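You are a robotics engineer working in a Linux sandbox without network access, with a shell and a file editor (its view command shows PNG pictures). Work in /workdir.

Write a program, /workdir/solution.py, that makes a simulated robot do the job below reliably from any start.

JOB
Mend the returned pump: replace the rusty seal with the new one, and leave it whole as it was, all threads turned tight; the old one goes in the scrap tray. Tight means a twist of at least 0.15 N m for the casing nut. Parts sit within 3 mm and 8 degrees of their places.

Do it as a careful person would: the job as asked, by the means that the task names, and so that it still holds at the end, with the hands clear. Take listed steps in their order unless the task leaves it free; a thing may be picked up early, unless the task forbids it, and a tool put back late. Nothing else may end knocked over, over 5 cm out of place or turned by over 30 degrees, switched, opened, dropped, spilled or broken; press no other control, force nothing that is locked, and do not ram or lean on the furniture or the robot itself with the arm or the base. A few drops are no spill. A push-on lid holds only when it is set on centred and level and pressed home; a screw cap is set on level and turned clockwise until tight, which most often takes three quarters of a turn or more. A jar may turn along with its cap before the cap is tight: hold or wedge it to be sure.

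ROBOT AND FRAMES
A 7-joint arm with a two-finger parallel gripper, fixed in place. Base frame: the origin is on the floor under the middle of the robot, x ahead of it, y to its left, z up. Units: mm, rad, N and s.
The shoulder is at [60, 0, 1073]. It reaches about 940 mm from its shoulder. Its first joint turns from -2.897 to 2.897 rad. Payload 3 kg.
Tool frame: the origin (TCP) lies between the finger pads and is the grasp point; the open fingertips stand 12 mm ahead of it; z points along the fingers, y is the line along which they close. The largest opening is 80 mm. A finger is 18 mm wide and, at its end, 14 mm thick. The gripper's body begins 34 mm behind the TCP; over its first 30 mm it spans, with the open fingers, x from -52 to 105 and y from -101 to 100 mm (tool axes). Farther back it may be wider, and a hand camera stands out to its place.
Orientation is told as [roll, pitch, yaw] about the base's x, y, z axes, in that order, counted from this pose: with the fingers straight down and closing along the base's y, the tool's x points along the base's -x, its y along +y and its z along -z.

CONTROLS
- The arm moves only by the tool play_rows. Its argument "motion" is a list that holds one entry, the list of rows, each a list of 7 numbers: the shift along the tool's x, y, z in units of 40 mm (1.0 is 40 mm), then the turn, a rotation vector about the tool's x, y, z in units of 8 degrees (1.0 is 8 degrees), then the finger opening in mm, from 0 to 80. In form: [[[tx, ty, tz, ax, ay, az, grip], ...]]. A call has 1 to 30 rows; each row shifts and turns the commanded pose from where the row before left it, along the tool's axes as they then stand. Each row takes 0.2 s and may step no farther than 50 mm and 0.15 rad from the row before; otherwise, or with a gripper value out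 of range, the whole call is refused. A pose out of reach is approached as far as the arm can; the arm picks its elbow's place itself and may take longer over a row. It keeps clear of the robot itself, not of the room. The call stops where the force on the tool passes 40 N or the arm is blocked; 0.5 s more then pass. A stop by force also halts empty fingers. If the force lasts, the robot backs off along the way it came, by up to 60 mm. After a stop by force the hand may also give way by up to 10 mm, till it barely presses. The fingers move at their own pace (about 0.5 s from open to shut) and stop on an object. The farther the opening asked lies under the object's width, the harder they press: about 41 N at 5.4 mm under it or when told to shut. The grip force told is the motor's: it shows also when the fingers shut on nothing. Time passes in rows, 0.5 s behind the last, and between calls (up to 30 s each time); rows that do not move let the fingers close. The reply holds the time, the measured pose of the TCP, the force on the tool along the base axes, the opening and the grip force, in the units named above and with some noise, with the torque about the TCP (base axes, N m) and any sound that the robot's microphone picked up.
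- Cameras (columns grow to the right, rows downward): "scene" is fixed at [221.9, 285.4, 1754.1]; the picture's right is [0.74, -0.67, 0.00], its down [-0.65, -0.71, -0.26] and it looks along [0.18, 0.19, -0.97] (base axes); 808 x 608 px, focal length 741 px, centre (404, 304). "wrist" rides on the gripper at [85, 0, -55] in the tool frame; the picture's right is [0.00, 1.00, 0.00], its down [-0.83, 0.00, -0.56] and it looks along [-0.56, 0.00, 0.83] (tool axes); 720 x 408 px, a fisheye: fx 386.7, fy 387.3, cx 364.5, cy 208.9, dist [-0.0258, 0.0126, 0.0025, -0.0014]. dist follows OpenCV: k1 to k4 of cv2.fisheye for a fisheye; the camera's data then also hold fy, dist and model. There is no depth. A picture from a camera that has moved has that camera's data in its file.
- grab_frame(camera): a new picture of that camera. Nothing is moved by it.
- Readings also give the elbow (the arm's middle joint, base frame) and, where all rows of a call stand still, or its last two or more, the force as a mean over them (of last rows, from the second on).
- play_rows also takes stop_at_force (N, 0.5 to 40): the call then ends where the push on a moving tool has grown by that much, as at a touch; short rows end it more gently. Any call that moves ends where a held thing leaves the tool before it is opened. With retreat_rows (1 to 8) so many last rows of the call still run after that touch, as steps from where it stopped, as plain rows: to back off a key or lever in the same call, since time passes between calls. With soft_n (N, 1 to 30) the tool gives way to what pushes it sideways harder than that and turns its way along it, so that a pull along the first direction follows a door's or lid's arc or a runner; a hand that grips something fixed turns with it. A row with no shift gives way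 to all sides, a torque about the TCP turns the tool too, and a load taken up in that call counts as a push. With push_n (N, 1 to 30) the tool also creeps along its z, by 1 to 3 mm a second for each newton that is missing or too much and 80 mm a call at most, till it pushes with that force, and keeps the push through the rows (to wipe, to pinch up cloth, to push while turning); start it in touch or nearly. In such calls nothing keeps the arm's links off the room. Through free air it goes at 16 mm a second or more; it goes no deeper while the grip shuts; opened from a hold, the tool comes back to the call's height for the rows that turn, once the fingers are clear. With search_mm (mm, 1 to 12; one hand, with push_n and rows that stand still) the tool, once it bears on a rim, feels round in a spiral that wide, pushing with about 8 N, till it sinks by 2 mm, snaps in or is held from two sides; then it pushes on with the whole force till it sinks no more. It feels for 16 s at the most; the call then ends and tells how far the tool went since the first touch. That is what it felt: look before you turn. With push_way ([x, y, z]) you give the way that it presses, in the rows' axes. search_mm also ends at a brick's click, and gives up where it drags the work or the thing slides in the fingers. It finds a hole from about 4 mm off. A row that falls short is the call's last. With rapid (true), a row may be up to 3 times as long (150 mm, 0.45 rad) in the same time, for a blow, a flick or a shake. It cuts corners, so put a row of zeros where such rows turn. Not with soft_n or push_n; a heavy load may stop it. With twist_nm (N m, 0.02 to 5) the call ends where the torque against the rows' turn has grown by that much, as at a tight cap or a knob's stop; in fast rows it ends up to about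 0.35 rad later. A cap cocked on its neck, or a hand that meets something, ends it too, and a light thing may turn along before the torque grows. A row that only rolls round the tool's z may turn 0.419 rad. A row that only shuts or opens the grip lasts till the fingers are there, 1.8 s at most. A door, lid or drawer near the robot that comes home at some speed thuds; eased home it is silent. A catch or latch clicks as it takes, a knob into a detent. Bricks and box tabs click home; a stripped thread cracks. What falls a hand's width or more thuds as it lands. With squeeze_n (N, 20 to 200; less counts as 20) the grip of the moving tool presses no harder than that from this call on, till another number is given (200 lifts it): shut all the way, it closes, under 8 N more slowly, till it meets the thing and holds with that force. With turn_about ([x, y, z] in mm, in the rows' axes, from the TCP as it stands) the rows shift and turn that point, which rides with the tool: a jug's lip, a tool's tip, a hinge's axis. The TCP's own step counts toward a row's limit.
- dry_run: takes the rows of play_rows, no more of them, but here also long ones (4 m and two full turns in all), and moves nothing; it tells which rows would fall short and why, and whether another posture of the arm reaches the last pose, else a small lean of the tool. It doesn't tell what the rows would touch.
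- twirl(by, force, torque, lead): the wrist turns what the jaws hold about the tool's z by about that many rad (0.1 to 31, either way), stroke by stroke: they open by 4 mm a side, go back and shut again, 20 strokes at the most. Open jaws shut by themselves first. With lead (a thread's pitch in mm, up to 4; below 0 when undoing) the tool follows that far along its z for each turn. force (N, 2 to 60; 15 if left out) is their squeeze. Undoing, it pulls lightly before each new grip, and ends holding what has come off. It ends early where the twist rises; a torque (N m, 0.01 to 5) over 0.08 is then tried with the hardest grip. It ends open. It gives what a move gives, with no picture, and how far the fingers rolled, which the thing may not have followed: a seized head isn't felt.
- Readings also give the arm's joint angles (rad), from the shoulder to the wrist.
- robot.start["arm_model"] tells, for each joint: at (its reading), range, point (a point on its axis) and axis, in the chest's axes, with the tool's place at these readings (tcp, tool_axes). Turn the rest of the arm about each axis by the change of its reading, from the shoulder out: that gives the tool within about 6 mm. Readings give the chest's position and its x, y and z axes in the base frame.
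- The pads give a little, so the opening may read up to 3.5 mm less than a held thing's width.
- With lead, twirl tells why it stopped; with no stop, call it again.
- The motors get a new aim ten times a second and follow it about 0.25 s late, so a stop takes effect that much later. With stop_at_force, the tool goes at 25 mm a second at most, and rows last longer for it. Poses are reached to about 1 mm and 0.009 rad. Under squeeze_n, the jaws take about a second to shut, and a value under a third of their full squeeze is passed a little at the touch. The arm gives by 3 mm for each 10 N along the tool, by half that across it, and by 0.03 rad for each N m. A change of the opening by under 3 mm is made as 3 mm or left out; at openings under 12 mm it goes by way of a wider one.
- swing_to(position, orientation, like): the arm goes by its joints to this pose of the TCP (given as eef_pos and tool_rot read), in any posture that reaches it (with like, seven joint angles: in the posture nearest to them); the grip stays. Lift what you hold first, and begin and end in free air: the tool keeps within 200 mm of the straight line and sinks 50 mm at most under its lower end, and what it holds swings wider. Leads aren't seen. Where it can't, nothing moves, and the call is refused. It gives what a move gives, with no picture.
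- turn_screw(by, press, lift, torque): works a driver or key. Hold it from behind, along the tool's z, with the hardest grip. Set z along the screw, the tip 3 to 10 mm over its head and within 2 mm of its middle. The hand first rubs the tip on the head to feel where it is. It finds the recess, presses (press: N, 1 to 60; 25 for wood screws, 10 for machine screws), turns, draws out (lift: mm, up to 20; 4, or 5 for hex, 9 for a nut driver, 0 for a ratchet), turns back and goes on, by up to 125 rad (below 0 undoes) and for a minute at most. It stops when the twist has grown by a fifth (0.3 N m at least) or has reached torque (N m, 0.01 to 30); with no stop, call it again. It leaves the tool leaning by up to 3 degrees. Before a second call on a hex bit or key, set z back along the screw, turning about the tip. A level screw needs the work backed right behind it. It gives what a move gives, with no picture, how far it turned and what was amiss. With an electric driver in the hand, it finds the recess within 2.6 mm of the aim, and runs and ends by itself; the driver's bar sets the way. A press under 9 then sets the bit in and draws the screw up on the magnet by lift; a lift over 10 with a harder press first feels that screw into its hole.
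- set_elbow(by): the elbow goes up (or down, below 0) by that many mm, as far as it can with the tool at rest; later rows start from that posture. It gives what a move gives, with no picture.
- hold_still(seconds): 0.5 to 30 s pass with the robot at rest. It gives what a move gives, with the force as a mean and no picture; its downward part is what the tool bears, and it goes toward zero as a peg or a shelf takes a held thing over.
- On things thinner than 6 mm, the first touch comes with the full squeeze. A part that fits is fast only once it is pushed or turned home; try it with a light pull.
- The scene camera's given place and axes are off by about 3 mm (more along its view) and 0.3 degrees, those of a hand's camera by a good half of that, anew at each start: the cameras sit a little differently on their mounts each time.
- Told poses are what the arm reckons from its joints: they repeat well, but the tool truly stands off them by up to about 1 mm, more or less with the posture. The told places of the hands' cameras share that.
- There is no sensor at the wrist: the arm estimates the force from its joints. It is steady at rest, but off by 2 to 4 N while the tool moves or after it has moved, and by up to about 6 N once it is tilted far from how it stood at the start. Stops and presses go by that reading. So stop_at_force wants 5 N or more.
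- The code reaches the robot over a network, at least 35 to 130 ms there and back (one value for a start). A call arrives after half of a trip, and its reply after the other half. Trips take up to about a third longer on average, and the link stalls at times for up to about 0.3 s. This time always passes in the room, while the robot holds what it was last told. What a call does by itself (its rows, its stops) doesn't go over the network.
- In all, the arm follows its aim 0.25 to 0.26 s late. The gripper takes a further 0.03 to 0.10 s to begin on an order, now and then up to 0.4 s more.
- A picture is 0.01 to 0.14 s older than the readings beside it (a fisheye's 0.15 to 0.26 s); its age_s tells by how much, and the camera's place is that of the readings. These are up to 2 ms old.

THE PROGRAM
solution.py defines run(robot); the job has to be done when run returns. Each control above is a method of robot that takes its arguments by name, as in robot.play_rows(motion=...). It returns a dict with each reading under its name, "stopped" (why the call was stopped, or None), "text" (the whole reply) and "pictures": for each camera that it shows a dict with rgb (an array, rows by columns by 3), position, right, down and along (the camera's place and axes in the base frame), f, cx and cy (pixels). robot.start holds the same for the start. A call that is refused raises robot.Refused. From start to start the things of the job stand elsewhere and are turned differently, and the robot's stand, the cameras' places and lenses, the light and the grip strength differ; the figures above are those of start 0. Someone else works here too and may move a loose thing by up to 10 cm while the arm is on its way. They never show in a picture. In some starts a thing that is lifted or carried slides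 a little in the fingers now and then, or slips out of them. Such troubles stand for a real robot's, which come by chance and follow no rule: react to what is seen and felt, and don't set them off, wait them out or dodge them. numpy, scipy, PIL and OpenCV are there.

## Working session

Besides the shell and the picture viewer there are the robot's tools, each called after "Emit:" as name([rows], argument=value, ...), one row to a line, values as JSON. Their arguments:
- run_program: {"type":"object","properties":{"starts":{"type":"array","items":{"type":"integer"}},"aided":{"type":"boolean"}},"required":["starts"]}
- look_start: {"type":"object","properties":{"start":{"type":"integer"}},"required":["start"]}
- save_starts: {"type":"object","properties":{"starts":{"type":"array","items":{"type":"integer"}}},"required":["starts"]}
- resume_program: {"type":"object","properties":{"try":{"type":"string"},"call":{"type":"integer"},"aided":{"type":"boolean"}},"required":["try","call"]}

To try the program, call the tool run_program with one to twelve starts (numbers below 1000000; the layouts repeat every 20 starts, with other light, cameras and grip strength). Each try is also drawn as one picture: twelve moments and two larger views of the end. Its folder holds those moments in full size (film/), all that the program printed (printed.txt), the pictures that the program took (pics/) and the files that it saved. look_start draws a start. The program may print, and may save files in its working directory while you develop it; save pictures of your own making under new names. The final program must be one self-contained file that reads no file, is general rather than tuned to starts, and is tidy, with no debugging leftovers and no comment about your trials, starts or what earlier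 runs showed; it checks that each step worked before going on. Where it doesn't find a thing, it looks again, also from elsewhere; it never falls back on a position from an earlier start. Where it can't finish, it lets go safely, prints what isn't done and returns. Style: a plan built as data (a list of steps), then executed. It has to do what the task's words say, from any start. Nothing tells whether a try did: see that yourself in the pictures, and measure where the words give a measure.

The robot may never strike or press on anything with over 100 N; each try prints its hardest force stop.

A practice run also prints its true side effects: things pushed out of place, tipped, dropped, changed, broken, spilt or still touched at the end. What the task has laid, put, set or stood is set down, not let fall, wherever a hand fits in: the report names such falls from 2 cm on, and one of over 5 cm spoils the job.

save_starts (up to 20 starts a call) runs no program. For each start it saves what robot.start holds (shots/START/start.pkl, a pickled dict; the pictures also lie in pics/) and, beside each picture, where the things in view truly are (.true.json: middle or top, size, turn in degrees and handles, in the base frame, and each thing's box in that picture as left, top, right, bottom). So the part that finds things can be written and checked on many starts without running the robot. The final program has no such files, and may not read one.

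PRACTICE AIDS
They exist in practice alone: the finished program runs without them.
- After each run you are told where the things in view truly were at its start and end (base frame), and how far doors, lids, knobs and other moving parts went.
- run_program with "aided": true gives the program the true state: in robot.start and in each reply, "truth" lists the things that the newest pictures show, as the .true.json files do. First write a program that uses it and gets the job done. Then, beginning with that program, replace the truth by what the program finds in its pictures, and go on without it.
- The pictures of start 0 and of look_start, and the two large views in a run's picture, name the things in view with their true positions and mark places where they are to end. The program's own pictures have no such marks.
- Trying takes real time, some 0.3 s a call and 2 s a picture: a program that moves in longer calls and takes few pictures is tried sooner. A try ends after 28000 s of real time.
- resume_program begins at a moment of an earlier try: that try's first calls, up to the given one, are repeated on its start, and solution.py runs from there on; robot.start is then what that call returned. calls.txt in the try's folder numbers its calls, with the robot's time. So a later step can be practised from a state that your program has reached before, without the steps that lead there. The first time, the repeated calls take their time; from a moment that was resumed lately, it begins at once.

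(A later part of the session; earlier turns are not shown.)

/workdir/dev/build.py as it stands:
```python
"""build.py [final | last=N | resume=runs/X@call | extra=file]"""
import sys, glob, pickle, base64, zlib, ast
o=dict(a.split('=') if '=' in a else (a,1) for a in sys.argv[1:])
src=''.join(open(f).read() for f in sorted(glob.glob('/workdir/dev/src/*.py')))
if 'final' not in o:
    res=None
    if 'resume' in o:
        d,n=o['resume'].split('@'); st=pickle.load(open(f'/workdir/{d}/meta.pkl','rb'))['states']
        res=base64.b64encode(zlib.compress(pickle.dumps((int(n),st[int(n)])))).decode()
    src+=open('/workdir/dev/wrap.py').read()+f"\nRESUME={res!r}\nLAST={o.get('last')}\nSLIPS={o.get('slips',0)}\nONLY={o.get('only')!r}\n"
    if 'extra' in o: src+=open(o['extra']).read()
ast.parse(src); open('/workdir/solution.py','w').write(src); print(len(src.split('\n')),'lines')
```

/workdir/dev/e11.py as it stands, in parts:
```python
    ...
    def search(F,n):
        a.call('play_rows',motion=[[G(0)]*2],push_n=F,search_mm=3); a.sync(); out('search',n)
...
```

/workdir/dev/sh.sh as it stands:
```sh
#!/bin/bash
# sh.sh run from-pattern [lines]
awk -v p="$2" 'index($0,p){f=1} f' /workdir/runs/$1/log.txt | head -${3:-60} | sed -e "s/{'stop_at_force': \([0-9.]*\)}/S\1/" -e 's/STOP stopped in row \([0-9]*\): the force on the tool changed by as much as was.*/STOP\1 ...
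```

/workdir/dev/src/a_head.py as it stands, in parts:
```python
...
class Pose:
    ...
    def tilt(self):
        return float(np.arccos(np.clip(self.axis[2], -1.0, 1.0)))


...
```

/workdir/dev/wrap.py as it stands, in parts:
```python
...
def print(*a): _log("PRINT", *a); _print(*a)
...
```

```bash
cd /workdir/dev && python3 - <<'EOF'
import glob,re,numpy as np
n=0;runs=0
for f in sorted(glob.glob('/workdir/runs/0[23]*/log.txt')):
    L=open(f).read().split('\n')
    if not any(l.startswith('STEP') for l in L): continue
    pm=[re.search(r'returned pump:(\[.*?\])',l) for l in L]; pm=[eval(m.group(1)) for m in pm if m]
    if not pm: continue
    pump=np.array(pm[0],float); runs+=1
    for i,l in enumerate(L):
        if 'slipped' in l and not any(x.startswith('INJECT') for x in L[max(0,i-5):i]):
            k=max(j for j in range(i) if L[j].startswith(' <take'))
            calls=[x for x in L[k-1:i] if x.startswith('  #') and ' p[' in x]
            P=lambda x:np.array(eval(re.search(r' p(\[.*?\])',x).group(1))); T=lambda x:float(re.search(r' t([\d.]+) ',x).group(1))
            a,b=P(calls[0]),P(calls[-1])
            m=[x for x in L[i:] if x.startswith(' <find')]
            e=re.search(r'(\w+) (\[.*?\]) tilt([\d.]+)',m[0]) if m else None
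            print(f.split('/')[-2],l[6:].split(':')[0],f'from r{np.hypot(*(a-pump)[:2]):.0f} z{a[2]:.0f} at r{np.hypot(*(b-pump)[:2]):.0f} z{b[2]:.0f} dt{T(calls[-1])-T(calls[0]):.1f}', f'-> {e.group(1)} r{np.hypot(*(eval(e.group(2))-pump)[:2]):.0f} t{e.group(3)}' if e else '')
print(runs)
EOF
```

```text
024_start19 fit_cover cover from r256 z801 at r257 z826 dt1.3 
024_start8 fit_cover cover from r258 z802 at r258 z969 dt2.3 
024_start9 park nut 3 from r47 z899 at r145 z794 dt5.8 
027_start5 take_off nut 3 from r47 z898 at r47 z940 dt3.1 
027_start5 take_off impeller from r0 z859 at r0 z909 dt3.5 
027_start8 take_off nut 3 from r47 z901 at r153 z793 dt12.4 
027_start8 take_off cover from r1 z892 at r192 z843 dt7.0 
027_start8 screw_on nut 3 from r155 z758 at r155 z787 dt1.4 
027_start9 screw_on nut 1 from r217 z755 at r218 z790 dt1.6 
027_start9 screw_on nut 3 from r152 z755 at r152 z940 dt2.5 
028_start0 take_off nut 1 from r48 z898 at r152 z809 dt5.1 -> loose r149 t89.3
028_start13 take_off nut 1 from r49 z900 at r49 z916 dt1.7 -> pump r50 t0.1
028_start13 screw_on nut 3 from r145 z756 at r159 z857 dt10.1 -> loose r160 t179.2
029_start10 screw_on nut 1 from r116 z756 at r173 z802 dt6.2 -> loose r173 t90.8
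029_start12 take_off nut 3 from r48 z899 at r155 z781 dt7.6 -> loose r154 t0.0
029_start12 fit_on_shaft impeller from r205 z754 at r204 z913 dt2.5 -> loose r204 t0.0
029_start14 fit_on_shaft impeller from r189 z754 at r189 z902 dt2.4 -> loose r189 t0.0
029_start14 screw_on nut 1 from r152 z754 at r151 z790 dt2.0 -> loose r150 t0.0
029_start14 screw_on nut 2 from r155 z754 at r155 z779 dt1.3 -> loose r155 t0.0
029_start16 take_off cover from r1 z892 at r2 z906 dt2.4 -> pump r2 t0.0
029_start6 take_off nut 1 from r48 z900 at r152 z939 dt3.7 -> loose r145 t90.8
030_start36 take_off nut 2 from r49 z899 at r89 z940 dt6.0 -> loose r81 t88.3
030_start36 fit_cover cover from r203 z802 at r203 z981 dt2.7 -> loose r204 t0.0
032_start40 fit_on_shaft clip from r149 z754 at r86 z940 dt4.8 -> loose r103 t0.0
032_start45 take_off impeller from r1 z859 at r1 z923 dt3.8 -> pump r1 t0.2
034_start61 screw_on nut 1 from r169 z766 at r167 z783 dt1.0 -> loose r174 t0.0
034_start61 screw_on nut 2 from r153 z755 at r152 z914 dt2.4 -> loose r151 t0.0
034_start63 take_off impeller from r1 z859 at r230 z846 dt7.6 -> loose r231 t0.0
034_start63 screw_on nut 1 from r154 z754 at r147 z940 dt3.2 -> loose r158 t90.3
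034_start63 screw_on nut 1 from r165 z762 at r156 z985 dt4.0 -> loose r197 t91.5
034_start63 screw_on nut 1 from r201 z759 at r201 z784 dt1.3 -> loose r204 t90.6
034_start70 take_off impeller from r1 z872 at r216 z918 dt6.5 -> loose r212 t0.0
034_start70 fit_cover cover from r304 z801 at r304 z941 dt2.4 -> loose r303 t0.0
70
```

```bash
cd /workdir/dev && cp -r src src_034 && python3 build.py && df -h /workdir | tail -1 && du -sh ../runs
```

```text
1813 lines
/dev/vda        252G  2.3G   79G   3% /
786M	../runs
```

Emit:
run_program(starts=[80,82,84,85,86,87,88,89,92,93], aided=true)

```text
start 80: the program ran to its end; ended at 1037 s after 593 calls; force stops 0; side effects: none; picture: runs/035_start80/film.png
truly, at the start (base frame, mm): new seal middle [388.0, 747.0, 747.0], turned 158.0 degrees; casing cover middle [390.0, 475.0, 862.0], turned -45.0 degrees; casing nut middle [416.0, 501.0, 883.0], turned -45.0 degrees; casing nut middle [335.0, 479.0, 883.0], turned -45.0 degrees; casing nut middle [394.0, 420.0, 883.0], turned -45.0 degrees; scrap top [601.0, 403.0, 744.0], turned -45.0 degrees; returned pump middle [382.0, 467.0, 818.0], turned -45.0 degrees; scrap tray middle [601.0, 403.0, 754.0], turned -45.0 degrees
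truly, at the end (base frame, mm): casing cover middle [390.0, 476.0, 862.0], turned -44.0 degrees; casing nut middle [416.0, 501.0, 883.0], turned -174.0 degrees; casing nut middle [336.0, 479.0, 883.0], turned 35.0 degrees; casing nut middle [395.0, 421.0, 883.0], turned -147.0 degrees; rusty seal middle [602.0, 403.0, 751.0], turned -89.0 degrees; scrap top [601.0, 403.0, 744.0], turned -45.0 degrees; returned pump middle [382.0, 467.0, 818.0], turned -44.0 degrees; scrap tray middle [601.0, 403.0, 754.0], turned -45.0 degrees; seal change leaflet middle [680.0, 691.0, 873.0], turned -46.0 degrees
The pump has its new seal and is closed tight.

start 82: the program ran to its end; ended at 1232 s after 707 calls; force stops 0; side effects: none; picture: runs/035_start82/film.png
truly, at the start (base frame, mm): new seal middle [411.0, 421.0, 747.0], turned 11.0 degrees; casing cover middle [531.0, 404.0, 862.0], turned -45.0 degrees; casing nut middle [557.0, 430.0, 883.0], turned -45.0 degrees; casing nut middle [477.0, 409.0, 883.0], turned -45.0 degrees; casing nut middle [536.0, 350.0, 883.0], turned -45.0 degrees; scrap top [608.0, 299.0, 744.0], turned -127.0 degrees
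truly, at the end (base frame, mm): casing cover middle [532.0, 405.0, 862.0], turned -46.0 degrees; casing nut middle [558.0, 430.0, 883.0], turned 96.0 degrees; casing nut middle [478.0, 410.0, 883.0], turned 152.0 degrees; casing nut middle [535.0, 350.0, 883.0], turned -21.0 degrees; rusty seal middle [609.0, 299.0, 751.0], turned -14.0 degrees; scrap top [608.0, 299.0, 744.0], turned -127.0 degrees; returned pump middle [524.0, 397.0, 818.0], turned -46.0 degrees; scrap tray middle [608.0, 299.0, 754.0], turned -127.0 degrees; seal change leaflet middle [701.0, 693.0, 873.0], turned -29.0 degrees
fit_cover cover: the part slipped out of the fingers
screw_on nut 3: the nut 3 has shifted in the fingers
screw_on nut 3: the jaws shut to 0.0 mm instead of 22 mm
The pump has its new seal and is closed tight.

start 84: the program ran to its end; ended at 1043 s after 594 calls; force stops 0; side effects: none; picture: runs/035_start84/film.png
truly, at the start (base frame, mm): new seal middle [332.0, 614.0, 747.0], turned -94.0 degrees; casing cover middle [390.0, 475.0, 862.0], turned -45.0 degrees; casing nut middle [416.0, 501.0, 883.0], turned -45.0 degrees; casing nut middle [335.0, 479.0, 883.0], turned -45.0 degrees; casing nut middle [394.0, 420.0, 883.0], turned -45.0 degrees; scrap top [601.0, 403.0, 744.0], turned -45.0 degrees
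truly, at the end (base frame, mm): casing cover middle [391.0, 475.0, 862.0], turned -45.0 degrees; casing nut middle [416.0, 501.0, 883.0], turned 152.0 degrees; casing nut middle [336.0, 479.0, 883.0], turned 40.0 degrees; casing nut middle [395.0, 421.0, 883.0], turned -158.0 degrees; rusty seal middle [603.0, 402.0, 751.0], turned -89.0 degrees; scrap top [601.0, 403.0, 744.0], turned -45.0 degrees; returned pump middle [382.0, 467.0, 818.0], turned -44.0 degrees; scrap tray middle [601.0, 403.0, 754.0], turned -45.0 degrees
The pump has its new seal and is closed tight.

start 85: the program ran to its end; ended at 954 s after 527 calls; force stops 0; side effects: none; picture: runs/035_start85/film.png
truly, at the start (base frame, mm): new seal middle [423.0, 470.0, 747.0], turned 40.0 degrees; casing cover middle [531.0, 404.0, 862.0], turned -45.0 degrees; casing nut middle [557.0, 430.0, 883.0], turned -45.0 degrees; casing nut middle [477.0, 408.0, 883.0], turned -45.0 degrees; casing nut middle [536.0, 350.0, 883.0], turned -45.0 degrees; scrap top [742.0, 332.0, 744.0], turned -45.0 degrees
truly, at the end (base frame, mm): casing cover middle [532.0, 404.0, 862.0], turned -46.0 degrees; casing nut middle [558.0, 430.0, 883.0], turned 171.0 degrees; casing nut middle [477.0, 409.0, 883.0], turned -8.0 degrees; casing nut middle [536.0, 350.0, 883.0], turned 177.0 degrees; rusty seal middle [743.0, 332.0, 751.0], turned -90.0 degrees; scrap top [742.0, 332.0, 744.0], turned -45.0 degrees; returned pump middle [524.0, 396.0, 818.0], turned -46.0 degrees; seal change leaflet middle [588.0, 661.0, 873.0], turned -51.0 degrees; scrap tray middle [742.0, 332.0, 754.0], turned -45.0 degrees
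The pump has its new seal and is closed tight.

start 86: the program ran to its end; ended at 1107 s after 625 calls; force stops 0; side effects: none; picture: runs/035_start86/film.png
truly, at the start (base frame, mm): new seal middle [748.0, -130.0, 747.0], turned 151.0 degrees; casing cover middle [561.0, -40.0, 862.0], turned -90.0 degrees; casing nut middle [598.0, -40.0, 883.0], turned -90.0 degrees; casing nut middle [526.0, 2.0, 883.0], turned -90.0 degrees; casing nut middle [526.0, -82.0, 883.0], turned -90.0 degrees; scrap top [660.0, -240.0, 744.0], turned -90.0 degrees; returned pump middle [550.0, -40.0, 818.0], turned -90.0 degrees
truly, at the end (base frame, mm): casing cover middle [562.0, -41.0, 862.0], turned -91.0 degrees; casing nut middle [599.0, -41.0, 883.0], turned 125.0 degrees; casing nut middle [527.0, 1.0, 883.0], turned 106.0 degrees; casing nut middle [526.0, -82.0, 883.0], turned 168.0 degrees; rusty seal middle [662.0, -241.0, 751.0], turned -134.0 degrees; scrap top [660.0, -240.0, 744.0], turned -90.0 degrees; returned pump middle [551.0, -40.0, 818.0], turned -91.0 degrees; scrap tray middle [660.0, -240.0, 754.0], turned -90.0 degrees
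take_off nut 1: the part slipped out of the fingers
The pump has its new seal and is closed tight.

start 87: the program ran to its end; ended at 1060 s after 568 calls; force stops 0; side effects: none; picture: runs/035_start87/film.png
truly, at the start (base frame, mm): new seal middle [278.0, 444.0, 747.0], turned 109.0 degrees; casing cover middle [390.0, 475.0, 862.0], turned -45.0 degrees; casing nut middle [416.0, 501.0, 883.0], turned -45.0 degrees; casing nut middle [335.0, 479.0, 883.0], turned -45.0 degrees; casing nut middle [394.0, 420.0, 883.0], turned -45.0 degrees; scrap top [601.0, 403.0, 744.0], turned -45.0 degrees
truly, at the end (base frame, mm): casing cover middle [390.0, 474.0, 862.0], turned -45.0 degrees; casing nut middle [416.0, 500.0, 883.0], turned 129.0 degrees; casing nut middle [335.0, 478.0, 883.0], turned -138.0 degrees; casing nut middle [394.0, 420.0, 883.0], turned -165.0 degrees; rusty seal middle [601.0, 403.0, 751.0], turned -90.0 degrees; scrap top [601.0, 403.0, 744.0], turned -45.0 degrees; returned pump middle [382.0, 466.0, 818.0], turned -45.0 degrees; scrap tray middle [601.0, 403.0, 754.0], turned -45.0 degrees; seal change leaflet middle [625.0, 722.0, 873.0], turned -54.0 degrees
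The pump has its new seal and is closed tight.

start 88: the program ran to its end; ended at 1053 s after 561 calls; force stops 0; side effects: none; picture: runs/035_start88/film.png
truly, at the start (base frame, mm): new seal middle [569.0, 248.0, 747.0], turned -62.0 degrees; casing cover middle [496.0, 369.0, 862.0], turned -45.0 degrees; casing nut middle [522.0, 395.0, 883.0], turned -45.0 degrees; casing nut middle [442.0, 373.0, 883.0], turned -45.0 degrees; casing nut middle [500.0, 314.0, 883.0], turned -45.0 degrees; scrap top [572.0, 503.0, 744.0], turned -18.0 degrees; returned pump middle [488.0, 361.0, 818.0], turned -45.0 degrees
truly, at the end (base frame, mm): casing cover middle [497.0, 369.0, 862.0], turned -45.0 degrees; casing nut middle [523.0, 395.0, 883.0], turned 111.0 degrees; casing nut middle [442.0, 374.0, 883.0], turned 34.0 degrees; casing nut middle [501.0, 315.0, 883.0], turned 176.0 degrees; rusty seal middle [573.0, 501.0, 751.0], turned 76.0 degrees; scrap top [572.0, 503.0, 744.0], turned -18.0 degrees; returned pump middle [489.0, 361.0, 818.0], turned -45.0 degrees; scrap tray middle [572.0, 503.0, 754.0], turned -18.0 degrees; seal change leaflet middle [701.0, 673.0, 873.0], turned -49.0 degrees
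The pump has its new seal and is closed tight.

start 89: the program ran to its end; ended at 1011 s after 538 calls; force stops 0; side effects: none; picture: runs/035_start89/film.png
truly, at the start (base frame, mm): new seal middle [345.0, 616.0, 747.0], turned -43.0 degrees; casing cover middle [390.0, 404.0, 862.0], turned -45.0 degrees; casing nut middle [416.0, 430.0, 883.0], turned -45.0 degrees; casing nut middle [335.0, 408.0, 883.0], turned -45.0 degrees; casing nut middle [394.0, 350.0, 883.0], turned -45.0 degrees; scrap top [601.0, 332.0, 744.0], turned -45.0 degrees; returned pump middle [382.0, 396.0, 818.0], turned -45.0 degrees
truly, at the end (base frame, mm): casing cover middle [390.0, 404.0, 862.0], turned -48.0 degrees; casing nut middle [417.0, 429.0, 883.0], turned 123.0 degrees; casing nut middle [335.0, 411.0, 883.0], turned 37.0 degrees; casing nut middle [391.0, 349.0, 883.0], turned -160.0 degrees; rusty seal middle [602.0, 332.0, 751.0], turned -90.0 degrees; scrap top [601.0, 332.0, 744.0], turned -45.0 degrees; returned pump middle [381.0, 396.0, 818.0], turned -48.0 degrees; scrap tray middle [601.0, 332.0, 754.0], turned -45.0 degrees; seal change leaflet middle [637.0, 682.0, 873.0], turned -47.0 degrees
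The pump has its new seal and is closed tight.

start 92: the program ran to its end; ended at 994 s after 556 calls; force stops 0; side effects: none; picture: runs/035_start92/film.png
truly, at the start (base frame, mm): new seal middle [244.0, 513.0, 747.0], turned -158.0 degrees; casing cover middle [355.0, 439.0, 862.0], turned -45.0 degrees; casing nut middle [380.0, 465.0, 883.0], turned -45.0 degrees; casing nut middle [300.0, 444.0, 883.0], turned -45.0 degrees; casing nut middle [359.0, 385.0, 883.0], turned -45.0 degrees; scrap top [566.0, 368.0, 744.0], turned -45.0 degrees; returned pump middle [346.0, 431.0, 818.0], turned -45.0 degrees
truly, at the end (base frame, mm): casing cover middle [355.0, 440.0, 862.0], turned -45.0 degrees; casing nut middle [380.0, 466.0, 883.0], turned 179.0 degrees; casing nut middle [300.0, 444.0, 883.0], turned 0.0 degrees; casing nut middle [359.0, 385.0, 883.0], turned -156.0 degrees; rusty seal middle [548.0, 394.0, 751.0], turned -89.0 degrees; scrap top [566.0, 368.0, 744.0], turned -45.0 degrees; returned pump middle [346.0, 432.0, 818.0], turned -45.0 degrees; scrap tray middle [566.0, 368.0, 754.0], turned -45.0 degrees
The pump has its new seal and is closed tight.

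start 93: the program ran to its end; ended at 1107 s after 595 calls; force stops 0; side effects: none; picture: runs/035_start93/film.png
truly, at the start (base frame, mm): new seal middle [444.0, 552.0, 747.0], turned 53.0 degrees; casing cover middle [425.0, 369.0, 862.0], turned -45.0 degrees; casing nut middle [451.0, 395.0, 883.0], turned -45.0 degrees; casing nut middle [371.0, 373.0, 883.0], turned -45.0 degrees; casing nut middle [430.0, 314.0, 883.0], turned -45.0 degrees; scrap top [636.0, 297.0, 744.0], turned -45.0 degrees; returned pump middle [417.0, 361.0, 818.0], turned -45.0 degrees; seal change leaflet middle [668.0, 597.0, 873.0], turned -28.0 degrees; scrap tray middle [636.0, 297.0, 754.0], turned -45.0 degrees
truly, at the end (base frame, mm): casing cover middle [425.0, 369.0, 862.0], turned -47.0 degrees; casing nut middle [451.0, 394.0, 883.0], turned 90.0 degrees; casing nut middle [371.0, 375.0, 883.0], turned 22.0 degrees; casing nut middle [428.0, 315.0, 883.0], turned -162.0 degrees; rusty seal middle [638.0, 298.0, 751.0], turned -89.0 degrees; scrap top [636.0, 297.0, 744.0], turned -45.0 degrees; returned pump middle [417.0, 361.0, 818.0], turned -47.0 degrees; scrap tray middle [636.0, 297.0, 754.0], turned -45.0 degrees; seal change leaflet middle [668.0, 597.0, 873.0], turned -28.0 degrees
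take_off cover: the part slipped out of the fingers
screw_on nut 3: the part slipped out of the fingers
The pump has its new seal and is closed tight.
```

```bash
cd /workdir/dev; ./sh.sh 035_start82 "STEP ('screw_on', 'nut 3')" 110 190 | grep -v "FIT lying" | cut -c1-190; grep -c swing_to ../runs/035*/log.txt | tr '\n' ' '; grep -h "DRY\|REFUSED" ../runs/035*/log.txt | cut -c1-200 | head
```

```text
STEP ('screw_on', 'nut 3') call 546 real 1212
  #548 rows16  p[695.8,230.5,939.9] a[-0.1,0.2,-0.1] r[0.003,-0.001,1.813] F[0.5,1.2,0.3] m-0.04 w33.7/0.0 e1300  
  #549 rows3  p[696.2,231.1,813.8] a[0.3,0.8,1.4] r[0.0,0.0,1.819] F[0.1,-0.1,1.2] m-0.16 w33.7/0.1 e1246  
  FIT examine pics[551] p[696.29,230.06,738.32] d[-0.16,-0.03,-0.1] yaw0.01 tilt0.0 met0.76 
 <examine=1.00 nut 3 loose [696.29,230.06,738.32] tilt0.0 | casing nut:[559,430,883]/y96/t0 casing nut:[478,410,883]/y152/t0 casing nut:[697,231,747]/y116/t0
  #553 rows1  p[696.3,230.3,812.1] a[0.0,0.2,-0.2] r[0.002,0.0,1.808] F[1.3,-0.2,0.5] m-0.01 w33.7/0.1 e1245  
  #554 rows4 S10 p[696.0,230.6,774.1] a[-0.3,0.5,-0.2] r[0.002,0.0,1.81] F[0.6,-1.5,-1.0] m0.01 w33.7/0.1 e1224  
  #555 rows2 S10 p[696.6,230.6,759.2] a[0.3,0.5,-0.1] r[0.002,0.0,1.81] F[0.5,0.1,0.4] m0.04 w33.7/0.0 e1214  
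  #556 rows3 S10 p[696.5,230.3,751.7] a[0.2,0.2,-0.6] r[-0.004,0.002,1.815] F[0.0,-0.7,0.5] m0.01 w33.7/0.1 e1210  
  #557 rows1  p[696.6,230.4,751.7] a[0.2,0.3,-0.4] r[-0.004,0.002,1.815] F[0.0,-0.7,0.4] m0.03 w20.6/39.9 e1210  
 <take nut 3 hand [0.22,0.43,13.38] tilt0.3 | casing nut:[559,430,883]/y96/t0 casing nut:[478,410,883]/y152/t0 casing nut:[697,231,747]/y116/t1
  #558 rows3  p[696.3,230.7,776.8] a[-0.1,0.6,-0.3] r[-0.004,0.002,1.815] F[1.5,-0.1,-0.8] m-0.11 w20.6/40.2 e1226  
  #559 rows4  p[695.3,230.0,939.8] a[-1.0,-0.3,-0.2] r[-0.002,0.002,1.815] F[-0.3,0.6,-0.7] m-0.14 w20.6/39.9 e1301  
  #560 rows16  p[535.2,349.6,939.6] a[0.1,-0.7,-0.4] r[-0.005,0.005,-2.48] F[0.4,-1.5,-1.0] m-0.17 w20.4/39.7 e1339  
  #561 rows1  p[534.3,349.9,927.5] a[-0.8,-0.4,-0.3] r[-0.005,0.005,-2.471] F[0.8,-0.2,-0.5] m-0.04 w20.4/40.1 e1335  
  FIT measure_held pics[563] p[534.12,349.66,912.02] d[-0.91,-0.18,-0.22] yaw114.44 tilt1.1 met0.57 
  FIT measure_held pics[563] p[536.25,350.6,913.81] d[0.22,-0.03,-0.41] yaw114.44 tilt0.2 met0.31 
 <measure_held nut 3 hand [0.22,0.43,13.38] tilt0.3 | casing nut:[559,430,883]/y96/t0 casing nut:[478,410,883]/y152/t0 casing nut:[534,350,920]/y-129/t2
 <line_up nut 3 hand [0.22,0.43,13.38] tilt0.3 | casing nut:[559,430,883]/y96/t0 casing nut:[478,410,883]/y152/t0 casing nut:[534,350,920]/y-129/t2
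PRINT screw_on nut 3: the nut 3 has shifted in the fingers
  #564 rows1  p[534.5,349.8,939.5] a[-0.3,-0.4,-0.5] r[-0.005,0.005,-2.471] F[0.1,0.0,-0.4] m0.0 w20.4/40.3 e1339  
  #566 rows30  p[394.5,397.1,939.3] a[0.3,0.2,-0.7] r[0.0,0.005,-0.005] F[-0.1,-0.5,0.0] m-0.1 w20.4/40.1 e1378  
  #567 rows5  p[371.8,404.4,939.9] a[1.0,-0.3,-0.1] r[-0.004,0.002,-0.642] F[1.6,-1.3,0.1] m-0.17 w20.4/39.9 e1381  
  #568 rows4  p[371.0,405.2,791.8] a[0.2,0.5,-0.0] r[0.0,0.0,-0.64] F[1.2,0.5,-1.3] m0.02 w20.4/39.9 e1322  
  #569 rows3 S10 p[370.9,404.7,766.1] a[0.1,-0.0,0.3] r[-0.002,0.002,-0.64] F[-0.7,0.1,-1.7] m-0.13 w20.4/40.4 e1308  
  #570 rows14 S6 p[371.3,405.3,754.1] a[0.5,0.6,6.3] r[-0.002,0.0,-0.64] F[-0.1,-0.7,1.2] m0.05 w20.4/40.0 e1301 STOP12
  #571 rows5 S6 p[371.3,405.3,754.1] a[0.5,0.6,6.3] r[-0.002,0.0,-0.64] F[0.5,-0.1,0.0] m0.02 w20.4/40.2 e1301 STOP3
  #572 rows1  p[371.4,405.3,754.1] a[0.1,0.0,0.0] r[-0.002,0.0,-0.64] F[0.3,0.0,0.1] m0.03 w33.3/0.0 e1301  
 <release nut 3 loose [371.36,405.76,740.72] tilt0.2 | casing nut:[559,430,883]/y96/t0 casing nut:[478,410,883]/y152/t0 casing nut:[372,406,747]/y-24/t0
  #573 rows1  p[370.5,404.7,792.7] a[-0.8,-0.6,-0.2] r[0.002,0.0,-0.64] F[0.1,-0.9,-0.2] m-0.08 w33.3/0.0 e1325  
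  #575 rows4  p[370.1,404.3,953.4] a[-1.0,-0.8,0.8] r[0.003,0.0,-0.641] F[0.6,-1.2,-1.3] m-0.1 w33.3/0.1 e1384  
  #576 rows24  p[370.6,404.5,953.1] a[-0.8,-1.3,0.5] r[-0.005,-0.002,2.356] F[0.5,0.5,0.0] m-0.13 w33.3/0.0 e1384  
  #577 rows1  p[370.8,404.7,953.0] a[-0.3,-0.7,0.2] r[-0.005,-0.002,2.354] F[0.4,0.4,0.1] m-0.13 w80.1/0.1 e1384  
  #578 rows4 S10 p[371.0,404.4,817.2] a[-0.4,-1.4,-0.0] r[-0.005,-0.002,2.354] F[-1.2,-2.6,1.0] m-0.03 w80.1/0.1 e1337  
  #582 rows4  p[370.9,405.5,952.6] a[-0.4,0.1,-0.0] r[-0.005,-0.004,2.354] F[0.5,-1.1,-1.1] m0.0 w80.1/0.0 e1384  
  #583 rows11  p[371.2,405.2,952.9] a[-0.2,-0.6,0.3] r[-0.005,0.002,1.04] F[0.2,1.4,-0.9] m0.13 w80.1/0.1 e1384  
  #584 rows4 S10 p[370.9,405.4,817.2] a[-0.5,-0.4,-0.0] r[-0.005,0.004,1.044] F[0.8,0.6,1.4] m-0.1 w80.1/0.0 e1336  
 <identify=1.00 nut 3 loose [371.27,405.41,738.34] tilt0.0 | casing nut:[559,430,883]/y96/t0 casing nut:[478,410,883]/y152/t0 casing nut:[372,406,747]/y-24/t0
 <find nut 3 loose [371.27,405.41,738.34] tilt0.0 | casing nut:[559,430,883]/y96/t0 casing nut:[478,410,883]/y152/t0 casing nut:[372,406,747]/y-24/t0
  #588 rows3  p[371.7,405.4,940.4] a[0.5,-0.3,0.4] r[0.002,0.002,1.044] F[-0.3,-0.7,0.1] m0.02 w80.1/0.0 e1381  
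  #589 rows10  p[371.6,405.3,940.3] a[0.3,-0.1,0.3] r[-0.002,0.001,2.342] F[-0.6,-0.3,0.7] m0.08 w80.1/0.1 e1381  
  #590 rows3  p[370.9,405.4,811.9] a[-0.4,-0.0,-0.4] r[0.0,0.002,2.337] F[1.2,-1.8,-1.0] m0.0 w80.1/0.1 e1332  
  #591 rows1  p[371.3,405.4,812.3] a[0.1,-0.0,0.1] r[-0.002,0.002,2.339] F[0.3,-1.2,-0.3] m-0.04 w34.5/0.0 e1332  
  FIT examine pics[593] p[371.22,405.27,738.26] d[0.15,0.06,-0.08] yaw0.02 tilt0.0 met0.73 
 <examine=1.00 nut 3 loose [371.22,405.27,738.26] tilt0.0 | casing nut:[559,430,883]/y96/t0 casing nut:[478,410,883]/y152/t0 casing nut:[372,406,747]/y-24/t0
  #595 rows1  p[371.3,405.4,812.3] a[0.1,0.1,0.0] r[-0.002,0.002,2.339] F[0.2,-0.9,-0.5] m-0.05 w34.5/0.1 e1332  
  #596 rows4 S10 p[371.7,405.3,774.0] a[0.5,0.0,-0.3] r[-0.002,0.002,2.339] F[-0.1,0.4,0.6] m-0.04 w34.5/0.0 e1311  
  #597 rows2 S10 p[371.6,405.5,759.6] a[0.4,0.2,0.3] r[-0.002,0.002,2.339] F[1.2,-0.4,0.2] m0.03 w34.5/0.2 e1302  
  #598 rows3 S10 p[371.3,405.5,752.2] a[0.1,0.2,-0.1] r[0.005,-0.003,2.339] F[-0.2,-1.3,1.3] m-0.22 w34.5/0.1 e1297  
  #599 rows1  p[371.2,405.4,752.3] a[-0.0,0.1,0.1] r[0.005,-0.003,2.339] F[0.5,-1.1,1.1] m-0.22 w0.0/27.2 e1297  
 <take nut 3 lost [371.22,405.27,738.26] tilt0.0 | casing nut:[559,430,883]/y96/t0 casing nut:[478,410,883]/y152/t0 casing nut:[435,460,747]/y-27/t0
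PRINT screw_on nut 3: the jaws shut to 0.0 mm instead of 22 mm
  #600 rows5  p[371.5,404.5,952.9] a[0.3,-0.8,0.3] r[0.004,-0.003,2.337] F[0.3,-1.8,-1.6] m-0.16 w0.0/27.1 e1384  
  #602 rows1  p[371.6,404.9,952.9] a[0.4,-0.4,0.2] r[-0.002,0.0,2.355] F[-2.3,-1.8,0.2] m0.02 w0.0/27.6 e1384  
  #603 rows1  p[371.8,404.8,952.9] a[0.5,-0.4,0.2] r[0.0,0.0,2.353] F[-2.1,-1.6,0.4] m0.0 w80.1/0.1 e1384  
  #604 rows4 S10 p[371.3,404.7,816.7] a[0.1,-0.6,-0.5] r[0.0,0.0,2.355] F[0.0,0.2,0.0] m0.13 w80.1/0.1 e1335  
  #608 rows4  p[371.6,405.3,952.1] a[0.4,0.2,-0.5] r[0.0,-0.002,2.353] F[0.6,-0.7,-0.2] m-0.17 w80.1/0.1 e1383  
  #609 rows11  p[371.7,405.2,952.5] a[0.5,-0.1,-0.2] r[0.003,0.0,1.04] F[1.8,0.5,-0.3] m-0.11 w80.1/0.0 e1384  
  #610 rows4 S10 p[371.4,404.4,817.0] a[0.2,-0.9,-0.2] r[0.004,0.002,1.045] F[1.2,-1.4,0.4] m-0.05 w80.1/0.0 e1336  
 <identify=0.00 nut 3 lost [371.22,405.27,738.26] tilt0.0 | casing nut:[559,430,883]/y96/t0 casing nut:[478,410,883]/y152/t0 casing nut:[435,460,747]/y-27/t0
  #614 rows6  p[371.0,405.2,1070.2] a[-0.3,0.2,0.2] r[0.003,0.0,1.043] F[-1.0,-0.3,0.9] m-0.07 w80.1/0.1 e1395  
  #615 rows6  p[386.1,426.0,1070.2] a[-0.6,0.6,0.2] r[0.002,0.55,0.916] F[-1.5,-0.1,1.2] m0.05 w80.1/0.0 e1342  
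  #619 rows6  p[386.2,397.0,952.4] a[0.5,-0.3,-0.3] r[0.0,-0.002,0.791] F[0.4,0.4,-0.9] m-0.18 w80.1/0.0 e1383  
  #620 rows4 S10 p[386.1,397.4,817.7] a[0.4,0.1,0.5] r[-0.002,0.0,0.793] F[1.1,-0.5,-0.5] m-0.08 w80.1/0.1 e1335  
  #624 rows4  p[385.9,396.7,952.2] a[0.1,-0.6,-0.4] r[0.0,-0.002,0.791] F[2.4,0.1,-0.7] m-0.04 w80.1/0.1 e1383  
  #625 rows9  p[386.0,397.0,952.8] a[0.3,-0.3,0.2] r[-0.003,-0.005,-0.265] F[0.6,-0.4,-0.6] m-0.12 w80.1/0.2 e1383  
  #626 rows4 S10 p[385.4,397.9,817.3] a[-0.3,0.6,0.1] r[-0.003,-0.005,-0.26] F[1.6,1.0,-0.4] m-0.11 w80.1/0.1 e1335  
 <identify=1.00 nut 3 loose [434.94,459.8,738.12] tilt0.0 | casing nut:[559,430,883]/y96/t0 casing nut:[478,410,883]/y152/t0 casing nut:[435,460,747]/y-27/t0
 <find nut 3 loose [434.94,459.8,738.12] tilt0.0 | casing nut:[559,430,883]/y96/t0 casing nut:[478,410,883]/y152/t0 casing nut:[435,460,747]/y-27/t0
  #630 rows3  p[386.1,397.3,939.5] a[0.5,-0.2,-0.5] r[-0.002,0.0,-0.263] F[0.5,-0.8,-0.7] m-0.13 w80.1/0.1 e1380  
  #631 rows3  p[434.1,460.8,940.0] a[0.5,0.2,0.0] r[-0.005,-0.197,-0.545] F[2.2,0.9,0.9] m-0.14 w80.1/0.1 e1350  
  #632 rows3  p[433.5,460.9,812.5] a[-0.1,0.3,-0.6] r[-0.002,-0.197,-0.543] F[-0.4,-0.5,-0.8] m0.0 w80.1/0.0 e1299  
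  #633 rows1  p[433.5,460.7,812.6] a[-0.1,-0.0,-0.3] r[-0.002,-0.197,-0.543] F[-0.5,-0.1,-0.9] m-0.02 w34.2/0.1 e1299  
  FIT examine pics[635] p[434.94,458.89,738.12] d[0.2,-0.02,0.01] yaw0.02 tilt0.0 met0.76 
 <examine=1.00 nut 3 loose [434.94,458.89,738.12] tilt0.0 | casing nut:[559,430,883]/y96/t0 casing nut:[478,410,883]/y152/t0 casing nut:[435,460,747]/y-27/t0
  #637 rows1  p[433.9,459.3,812.8] a[0.3,-0.4,-0.3] r[-0.002,-0.197,-0.543] F[-0.1,-2.8,-0.3] m0.07 w34.2/0.1 e1299  
  #638 rows4 S10 p[434.1,459.6,775.2] a[0.5,-0.1,0.1] r[-0.002,-0.197,-0.541] F[0.3,-1.8,1.0] m-0.04 w34.2/0.1 e1278  
  #639 rows2 S10 p[434.1,460.0,759.9] a[0.5,0.3,-0.2] r[0.003,-0.204,-0.543] F[1.2,-1.1,-0.7] m-0.07 w34.2/0.1 e1270  
  #640 rows3 S10 p[433.7,459.3,752.7] a[0.1,-0.4,-0.4] r[0.001,-0.202,-0.543] F[0.0,-0.2,-0.5] m0.0 w34.2/0.0 e1267  
  #641 rows1  p[433.7,459.4,752.7] a[0.1,-0.2,-0.3] r[0.003,-0.204,-0.543] F[-0.6,-0.9,0.2] m0.07 w20.6/39.8 e1267  
 <take nut 3 hand [1.65,0.16,14.54] tilt11.7 | casing nut:[559,430,883]/y96/t0 casing nut:[478,410,883]/y152/t0 casing nut:[435,460,747]/y-26/t0
  #642 rows3  p[433.5,459.3,778.1] a[-0.1,-0.3,0.1] r[0.001,-0.202,-0.543] F[2.3,-0.3,-1.4] m-0.13 w20.6/40.1 e1283  
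  #644 rows4  p[433.2,459.6,939.7] a[-0.4,0.1,-0.3] r[0.001,-0.202,-0.544] F[0.8,1.0,-1.4] m0.02 w20.6/40.1 e1352  
  #645 rows1  p[395.1,480.2,939.7] a[0.1,-0.3,-0.3] r[0.0,-0.15,-0.545] F[1.5,-0.8,-0.2] m-0.12 w20.6/39.9 e1354  
  #646 rows4  p[394.9,480.5,793.9] a[-0.1,-0.0,0.5] r[0.002,-0.15,-0.545] F[0.7,-0.4,-0.6] m0.01 w20.6/40.3 e1294  
  #647 rows3 S10 p[395.1,480.5,767.7] a[0.1,-0.0,0.3] r[0.0,-0.15,-0.543] F[0.0,0.1,0.0] m0.0 w20.6/39.8 e1279  
  #648 rows14 S6 p[395.2,480.7,753.5] a[0.2,0.2,4.1] r[0.0,-0.15,-0.543] F[0.2,0.3,1.4] m-0.05 w20.6/39.9 e1271 STOP14
  #649 rows1  p[395.2,480.6,753.4] a[0.0,-0.1,-0.1] r[0.0,-0.15,-0.543] F[0.7,0.5,0.3] m-0.04 w33.5/0.0 e1271  
 <release nut 3 loose [395.74,480.56,738.87] tilt3.1 | casing nut:[559,430,883]/y96/t0 casing nut:[478,410,883]/y152/t0 casing nut:[396,481,747]/y-27/t0
  #650 rows1  p[394.3,479.7,792.1] a[-0.9,-1.0,-0.2] r[0.0,-0.15,-0.543] F[0.6,-0.2,-0.8] m-0.2 w33.5/0.0 e1295  
  #652 rows4  p[394.9,480.4,953.1] a[-0.0,0.0,0.4] r[0.0,-0.15,-0.545] F[-1.9,0.0,-1.7] m0.1 w33.5/0.0 e1358  
  #653 rows19  p[397.1,480.5,952.8] a[1.0,0.1,0.2] r[0.001,-0.005,1.84] F[1.1,-0.3,0.4] m-0.12 w33.5/0.1 e1356  
  #654 rows1  p[397.0,480.5,952.6] a[0.6,0.1,-0.1] r[0.002,-0.005,1.829] F[0.1,1.4,0.3] m-0.1 w80.1/0.1 e1356  
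  #655 rows4 S10 p[395.7,480.0,817.2] a[-0.4,-0.4,-0.0] r[0.002,-0.005,1.831] F[1.1,1.1,1.2] m-0.01 w80.1/0.1 e1303  
  #659 rows4  p[395.9,480.8,953.0] a[-0.1,0.5,0.4] r[0.0,0.001,1.829] F[1.3,0.7,0.1] m-0.09 w80.1/0.0 e1356  
../runs/035_start80/log.txt:0 ../runs/035_start82/log.txt:0 ../runs/035_start84/log.txt:1 ../runs/035_start85/log.txt:0 ../runs/035_start86/log.txt:1 ../runs/035_start87/log.txt:0 ../runs/035_start88/log.txt:1 ../runs/035_start89/log.txt:1 ../runs/035_start92/log.txt:1 ../runs/035_start93/log.txt:1 
```

Emit:
run_program(starts=[81,83,90,91,94,95,96,97,98,99], aided=true)

```text
start 81: the program ran to its end; ended at 983 s after 544 calls; force stops 1, the hardest at 40 N; side effects: none; picture: runs/036_start81/film.png
truly, at the start (base frame, mm): new seal middle [269.0, 499.0, 747.0], turned 99.0 degrees; casing cover middle [390.0, 404.0, 862.0], turned -45.0 degrees; casing nut middle [416.0, 430.0, 883.0], turned -45.0 degrees; casing nut middle [335.0, 409.0, 883.0], turned -45.0 degrees; casing nut middle [394.0, 350.0, 883.0], turned -45.0 degrees; scrap top [601.0, 333.0, 744.0], turned -45.0 degrees; returned pump middle [382.0, 396.0, 818.0], turned -45.0 degrees; scrap tray middle [601.0, 333.0, 754.0], turned -45.0 degrees
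truly, at the end (base frame, mm): casing cover middle [391.0, 404.0, 862.0], turned -46.0 degrees; casing nut middle [416.0, 430.0, 883.0], turned 96.0 degrees; casing nut middle [336.0, 409.0, 883.0], turned 7.0 degrees; casing nut middle [394.0, 350.0, 883.0], turned -152.0 degrees; rusty seal middle [601.0, 333.0, 751.0], turned -90.0 degrees; scrap top [601.0, 333.0, 744.0], turned -45.0 degrees; returned pump middle [382.0, 397.0, 818.0], turned -46.0 degrees; seal change leaflet middle [525.0, 672.0, 873.0], turned -50.0 degrees; scrap tray middle [601.0, 333.0, 754.0], turned -45.0 degrees
The pump has its new seal and is closed tight.

start 83: the program ran to its end; ended at 1042 s after 573 calls; force stops 0; side effects: none; picture: runs/036_start83/film.png
truly, at the start (base frame, mm): new seal middle [326.0, 397.0, 747.0], turned 131.0 degrees; casing cover middle [461.0, 404.0, 862.0], turned -45.0 degrees; casing nut middle [486.0, 430.0, 883.0], turned -45.0 degrees; casing nut middle [406.0, 408.0, 883.0], turned -45.0 degrees; casing nut middle [465.0, 350.0, 883.0], turned -45.0 degrees; scrap top [672.0, 332.0, 744.0], turned -45.0 degrees; returned pump middle [453.0, 396.0, 818.0], turned -45.0 degrees; scrap tray middle [672.0, 332.0, 754.0], turned -45.0 degrees
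truly, at the end (base frame, mm): casing cover middle [460.0, 404.0, 862.0], turned -46.0 degrees; casing nut middle [486.0, 429.0, 883.0], turned 136.0 degrees; casing nut middle [406.0, 409.0, 883.0], turned -166.0 degrees; casing nut middle [464.0, 349.0, 883.0], turned -135.0 degrees; rusty seal middle [672.0, 333.0, 751.0], turned -89.0 degrees; scrap top [672.0, 332.0, 744.0], turned -45.0 degrees; returned pump middle [452.0, 396.0, 818.0], turned -46.0 degrees; scrap tray middle [672.0, 332.0, 754.0], turned -45.0 degrees; seal change leaflet middle [625.0, 720.0, 873.0], turned -37.0 degrees
The pump has its new seal and is closed tight.

start 90: the program ran to its end; ended at 1024 s after 560 calls; force stops 0; side effects: none; picture: runs/036_start90/film.png
truly, at the start (base frame, mm): new seal middle [441.0, 515.0, 747.0], turned -131.0 degrees; casing cover middle [567.0, 440.0, 862.0], turned -45.0 degrees; casing nut middle [592.0, 466.0, 883.0], turned -45.0 degrees; casing nut middle [512.0, 444.0, 883.0], turned -45.0 degrees; casing nut middle [571.0, 385.0, 883.0], turned -45.0 degrees; scrap top [778.0, 368.0, 744.0], turned -45.0 degrees; returned pump middle [558.0, 432.0, 818.0], turned -45.0 degrees
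truly, at the end (base frame, mm): casing cover middle [567.0, 440.0, 862.0], turned -45.0 degrees; casing nut middle [593.0, 466.0, 883.0], turned 158.0 degrees; casing nut middle [512.0, 445.0, 883.0], turned -6.0 degrees; casing nut middle [571.0, 386.0, 883.0], turned 166.0 degrees; rusty seal middle [761.0, 370.0, 751.0], turned 46.0 degrees; scrap top [778.0, 368.0, 744.0], turned -45.0 degrees; returned pump middle [559.0, 432.0, 818.0], turned -45.0 degrees; seal change leaflet middle [634.0, 708.0, 873.0], turned -29.0 degrees; scrap tray middle [778.0, 368.0, 754.0], turned -45.0 degrees
The pump has its new seal and is closed tight.

start 91: the program ran to its end; ended at 987 s after 530 calls; force stops 0; side effects: none; picture: runs/036_start91/film.png
truly, at the start (base frame, mm): new seal middle [405.0, 229.0, 747.0], turned -159.0 degrees; casing cover middle [355.0, 369.0, 862.0], turned -45.0 degrees; casing nut middle [380.0, 395.0, 883.0], turned -45.0 degrees; casing nut middle [300.0, 373.0, 883.0], turned -45.0 degrees; casing nut middle [359.0, 314.0, 883.0], turned -45.0 degrees; scrap top [566.0, 297.0, 744.0], turned -45.0 degrees; returned pump middle [346.0, 361.0, 818.0], turned -45.0 degrees
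truly, at the end (base frame, mm): casing cover middle [354.0, 368.0, 862.0], turned -46.0 degrees; casing nut middle [380.0, 394.0, 883.0], turned -97.0 degrees; casing nut middle [299.0, 373.0, 883.0], turned 50.0 degrees; casing nut middle [358.0, 314.0, 883.0], turned 168.0 degrees; rusty seal middle [566.0, 297.0, 751.0], turned -89.0 degrees; scrap top [566.0, 297.0, 744.0], turned -45.0 degrees; returned pump middle [346.0, 360.0, 818.0], turned -46.0 degrees; seal change leaflet middle [394.0, 652.0, 873.0], turned -34.0 degrees; scrap tray middle [566.0, 297.0, 754.0], turned -45.0 degrees
The pump has its new seal and is closed tight.

start 94: the program ran to its end; ended at 1089 s after 624 calls; force stops 0; side effects: none; picture: runs/036_start94/film.png
truly, at the start (base frame, mm): new seal middle [427.0, 752.0, 747.0], turned -132.0 degrees; casing cover middle [425.0, 510.0, 862.0], turned -45.0 degrees; casing nut middle [451.0, 536.0, 883.0], turned -45.0 degrees; casing nut middle [371.0, 514.0, 883.0], turned -45.0 degrees; casing nut middle [430.0, 456.0, 883.0], turned -45.0 degrees; scrap top [489.0, 650.0, 744.0], turned -20.0 degrees; returned pump middle [417.0, 502.0, 818.0], turned -45.0 degrees; scrap tray middle [489.0, 650.0, 754.0], turned -20.0 degrees
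truly, at the end (base frame, mm): casing cover middle [426.0, 510.0, 862.0], turned -47.0 degrees; casing nut middle [453.0, 535.0, 883.0], turned -172.0 degrees; casing nut middle [372.0, 516.0, 883.0], turned 41.0 degrees; casing nut middle [428.0, 456.0, 883.0], turned -156.0 degrees; rusty seal middle [471.0, 643.0, 751.0], turned 91.0 degrees; scrap top [489.0, 650.0, 744.0], turned -20.0 degrees; returned pump middle [418.0, 502.0, 818.0], turned -47.0 degrees; scrap tray middle [489.0, 650.0, 754.0], turned -20.0 degrees; seal change leaflet middle [647.0, 808.0, 873.0], turned -45.0 degrees
take_off nut 3: the part slipped out of the fingers
fit_on_shaft new seal: the part slipped out of the fingers
The pump has its new seal and is closed tight.

start 95: the program ran to its end; ended at 1113 s after 610 calls; force stops 0; side effects: none; picture: runs/036_start95/film.png
truly, at the start (base frame, mm): new seal middle [598.0, 331.0, 747.0], turned -11.0 degrees; casing cover middle [531.0, 404.0, 862.0], turned -45.0 degrees; casing nut middle [557.0, 430.0, 883.0], turned -45.0 degrees; casing nut middle [477.0, 408.0, 883.0], turned -45.0 degrees; casing nut middle [536.0, 350.0, 883.0], turned -45.0 degrees; scrap top [742.0, 332.0, 744.0], turned -45.0 degrees; returned pump middle [523.0, 396.0, 818.0], turned -45.0 degrees
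truly, at the end (base frame, mm): casing cover middle [532.0, 404.0, 862.0], turned -46.0 degrees; casing nut middle [558.0, 430.0, 883.0], turned 78.0 degrees; casing nut middle [477.0, 410.0, 883.0], turned 21.0 degrees; casing nut middle [535.0, 350.0, 883.0], turned -170.0 degrees; rusty seal middle [742.0, 331.0, 751.0], turned -89.0 degrees; scrap top [742.0, 332.0, 744.0], turned -45.0 degrees; returned pump middle [523.0, 396.0, 818.0], turned -46.0 degrees; scrap tray middle [742.0, 332.0, 754.0], turned -45.0 degrees; seal change leaflet middle [801.0, 646.0, 873.0], turned -48.0 degrees
The pump has its new seal and is closed tight.

start 96: the program ran to its end; ended at 1274 s after 754 calls; force stops 0; side effects: none; picture: runs/036_start96/film.png
truly, at the start (base frame, mm): new seal middle [625.0, 346.0, 747.0], turned -123.0 degrees; casing cover middle [461.0, 404.0, 862.0], turned -45.0 degrees; casing nut middle [486.0, 430.0, 883.0], turned -45.0 degrees; casing nut middle [406.0, 409.0, 883.0], turned -45.0 degrees; casing nut middle [465.0, 350.0, 883.0], turned -45.0 degrees; scrap top [534.0, 539.0, 744.0], turned 30.0 degrees; returned pump middle [452.0, 396.0, 818.0], turned -45.0 degrees; scrap tray middle [534.0, 539.0, 754.0], turned 30.0 degrees
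truly, at the end (base frame, mm): casing cover middle [461.0, 404.0, 862.0], turned -47.0 degrees; casing nut middle [488.0, 429.0, 883.0], turned -134.0 degrees; casing nut middle [407.0, 411.0, 883.0], turned 29.0 degrees; casing nut middle [463.0, 350.0, 883.0], turned 23.0 degrees; rusty seal middle [535.0, 541.0, 751.0], turned -44.0 degrees; scrap top [534.0, 539.0, 744.0], turned 30.0 degrees; returned pump middle [453.0, 397.0, 818.0], turned -47.0 degrees; scrap tray middle [534.0, 539.0, 754.0], turned 30.0 degrees; seal change leaflet middle [681.0, 666.0, 873.0], turned -46.0 degrees
take_off cover: the part slipped out of the fingers
fit_on_shaft clip: the clip has shifted in the fingers
screw_on nut 3: the nut 3 has shifted in the fingers
screw_on nut 3: the nut 3 has shifted in the fingers
screw_on nut 3: the nut 3 has shifted in the fingers
The pump has its new seal and is closed tight.

start 97: the program ran to its end; ended at 970 s after 540 calls; force stops 0; side effects: none; picture: runs/036_start97/film.png
truly, at the start (base frame, mm): new seal middle [312.0, 441.0, 747.0], turned -79.0 degrees; casing cover middle [461.0, 404.0, 862.0], turned -45.0 degrees; casing nut middle [486.0, 430.0, 883.0], turned -45.0 degrees; casing nut middle [406.0, 408.0, 883.0], turned -45.0 degrees; casing nut middle [465.0, 350.0, 883.0], turned -45.0 degrees; scrap top [672.0, 332.0, 744.0], turned -45.0 degrees; returned pump middle [453.0, 396.0, 818.0], turned -45.0 degrees; seal change leaflet middle [509.0, 669.0, 873.0], turned -40.0 degrees
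truly, at the end (base frame, mm): casing cover middle [461.0, 405.0, 862.0], turned -45.0 degrees; casing nut middle [487.0, 430.0, 883.0], turned -99.0 degrees; casing nut middle [406.0, 409.0, 883.0], turned -86.0 degrees; casing nut middle [465.0, 350.0, 883.0], turned -160.0 degrees; rusty seal middle [672.0, 332.0, 751.0], turned -90.0 degrees; scrap top [672.0, 332.0, 744.0], turned -45.0 degrees; returned pump middle [453.0, 397.0, 818.0], turned -45.0 degrees; seal change leaflet middle [509.0, 669.0, 873.0], turned -40.0 degrees; scrap tray middle [672.0, 332.0, 754.0], turned -45.0 degrees
The pump has its new seal and is closed tight.

start 98: the program ran to its end; ended at 1025 s after 576 calls; force stops 0; side effects: none; picture: runs/036_start98/film.png
truly, at the start (base frame, mm): new seal middle [594.0, 559.0, 747.0], turned -13.0 degrees; casing cover middle [425.0, 510.0, 862.0], turned -45.0 degrees; casing nut middle [451.0, 536.0, 883.0], turned -45.0 degrees; casing nut middle [371.0, 514.0, 883.0], turned -45.0 degrees; casing nut middle [430.0, 456.0, 883.0], turned -45.0 degrees; scrap top [636.0, 438.0, 744.0], turned -45.0 degrees; returned pump middle [417.0, 502.0, 818.0], turned -45.0 degrees
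truly, at the end (base frame, mm): casing cover middle [425.0, 510.0, 862.0], turned -45.0 degrees; casing nut middle [451.0, 535.0, 883.0], turned -164.0 degrees; casing nut middle [371.0, 514.0, 883.0], turned 49.0 degrees; casing nut middle [429.0, 455.0, 883.0], turned -164.0 degrees; rusty seal middle [637.0, 438.0, 751.0], turned -90.0 degrees; scrap top [636.0, 438.0, 744.0], turned -45.0 degrees; returned pump middle [417.0, 501.0, 818.0], turned -45.0 degrees; scrap tray middle [636.0, 438.0, 754.0], turned -45.0 degrees; seal change leaflet middle [731.0, 710.0, 873.0], turned -43.0 degrees
The pump has its new seal and is closed tight.

start 99: the program ran to its end; ended at 1024 s after 569 calls; force stops 0; side effects: none; picture: runs/036_start99/film.png
truly, at the start (base frame, mm): new seal middle [238.0, 534.0, 747.0], turned 18.0 degrees; casing cover middle [425.0, 440.0, 862.0], turned -45.0 degrees; casing nut middle [451.0, 465.0, 883.0], turned -45.0 degrees; casing nut middle [371.0, 444.0, 883.0], turned -45.0 degrees; casing nut middle [429.0, 385.0, 883.0], turned -45.0 degrees; scrap top [636.0, 368.0, 744.0], turned -45.0 degrees; returned pump middle [417.0, 431.0, 818.0], turned -45.0 degrees; scrap tray middle [636.0, 368.0, 754.0], turned -45.0 degrees
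truly, at the end (base frame, mm): casing cover middle [425.0, 439.0, 862.0], turned -47.0 degrees; casing nut middle [451.0, 464.0, 883.0], turned 108.0 degrees; casing nut middle [370.0, 445.0, 883.0], turned 6.0 degrees; casing nut middle [427.0, 384.0, 883.0], turned -162.0 degrees; rusty seal middle [637.0, 367.0, 751.0], turned -90.0 degrees; scrap top [636.0, 368.0, 744.0], turned -45.0 degrees; returned pump middle [416.0, 431.0, 818.0], turned -47.0 degrees; seal change leaflet middle [532.0, 711.0, 873.0], turned -29.0 degrees; scrap tray middle [636.0, 368.0, 754.0], turned -45.0 degrees
The pump has its new seal and is closed tight.
```

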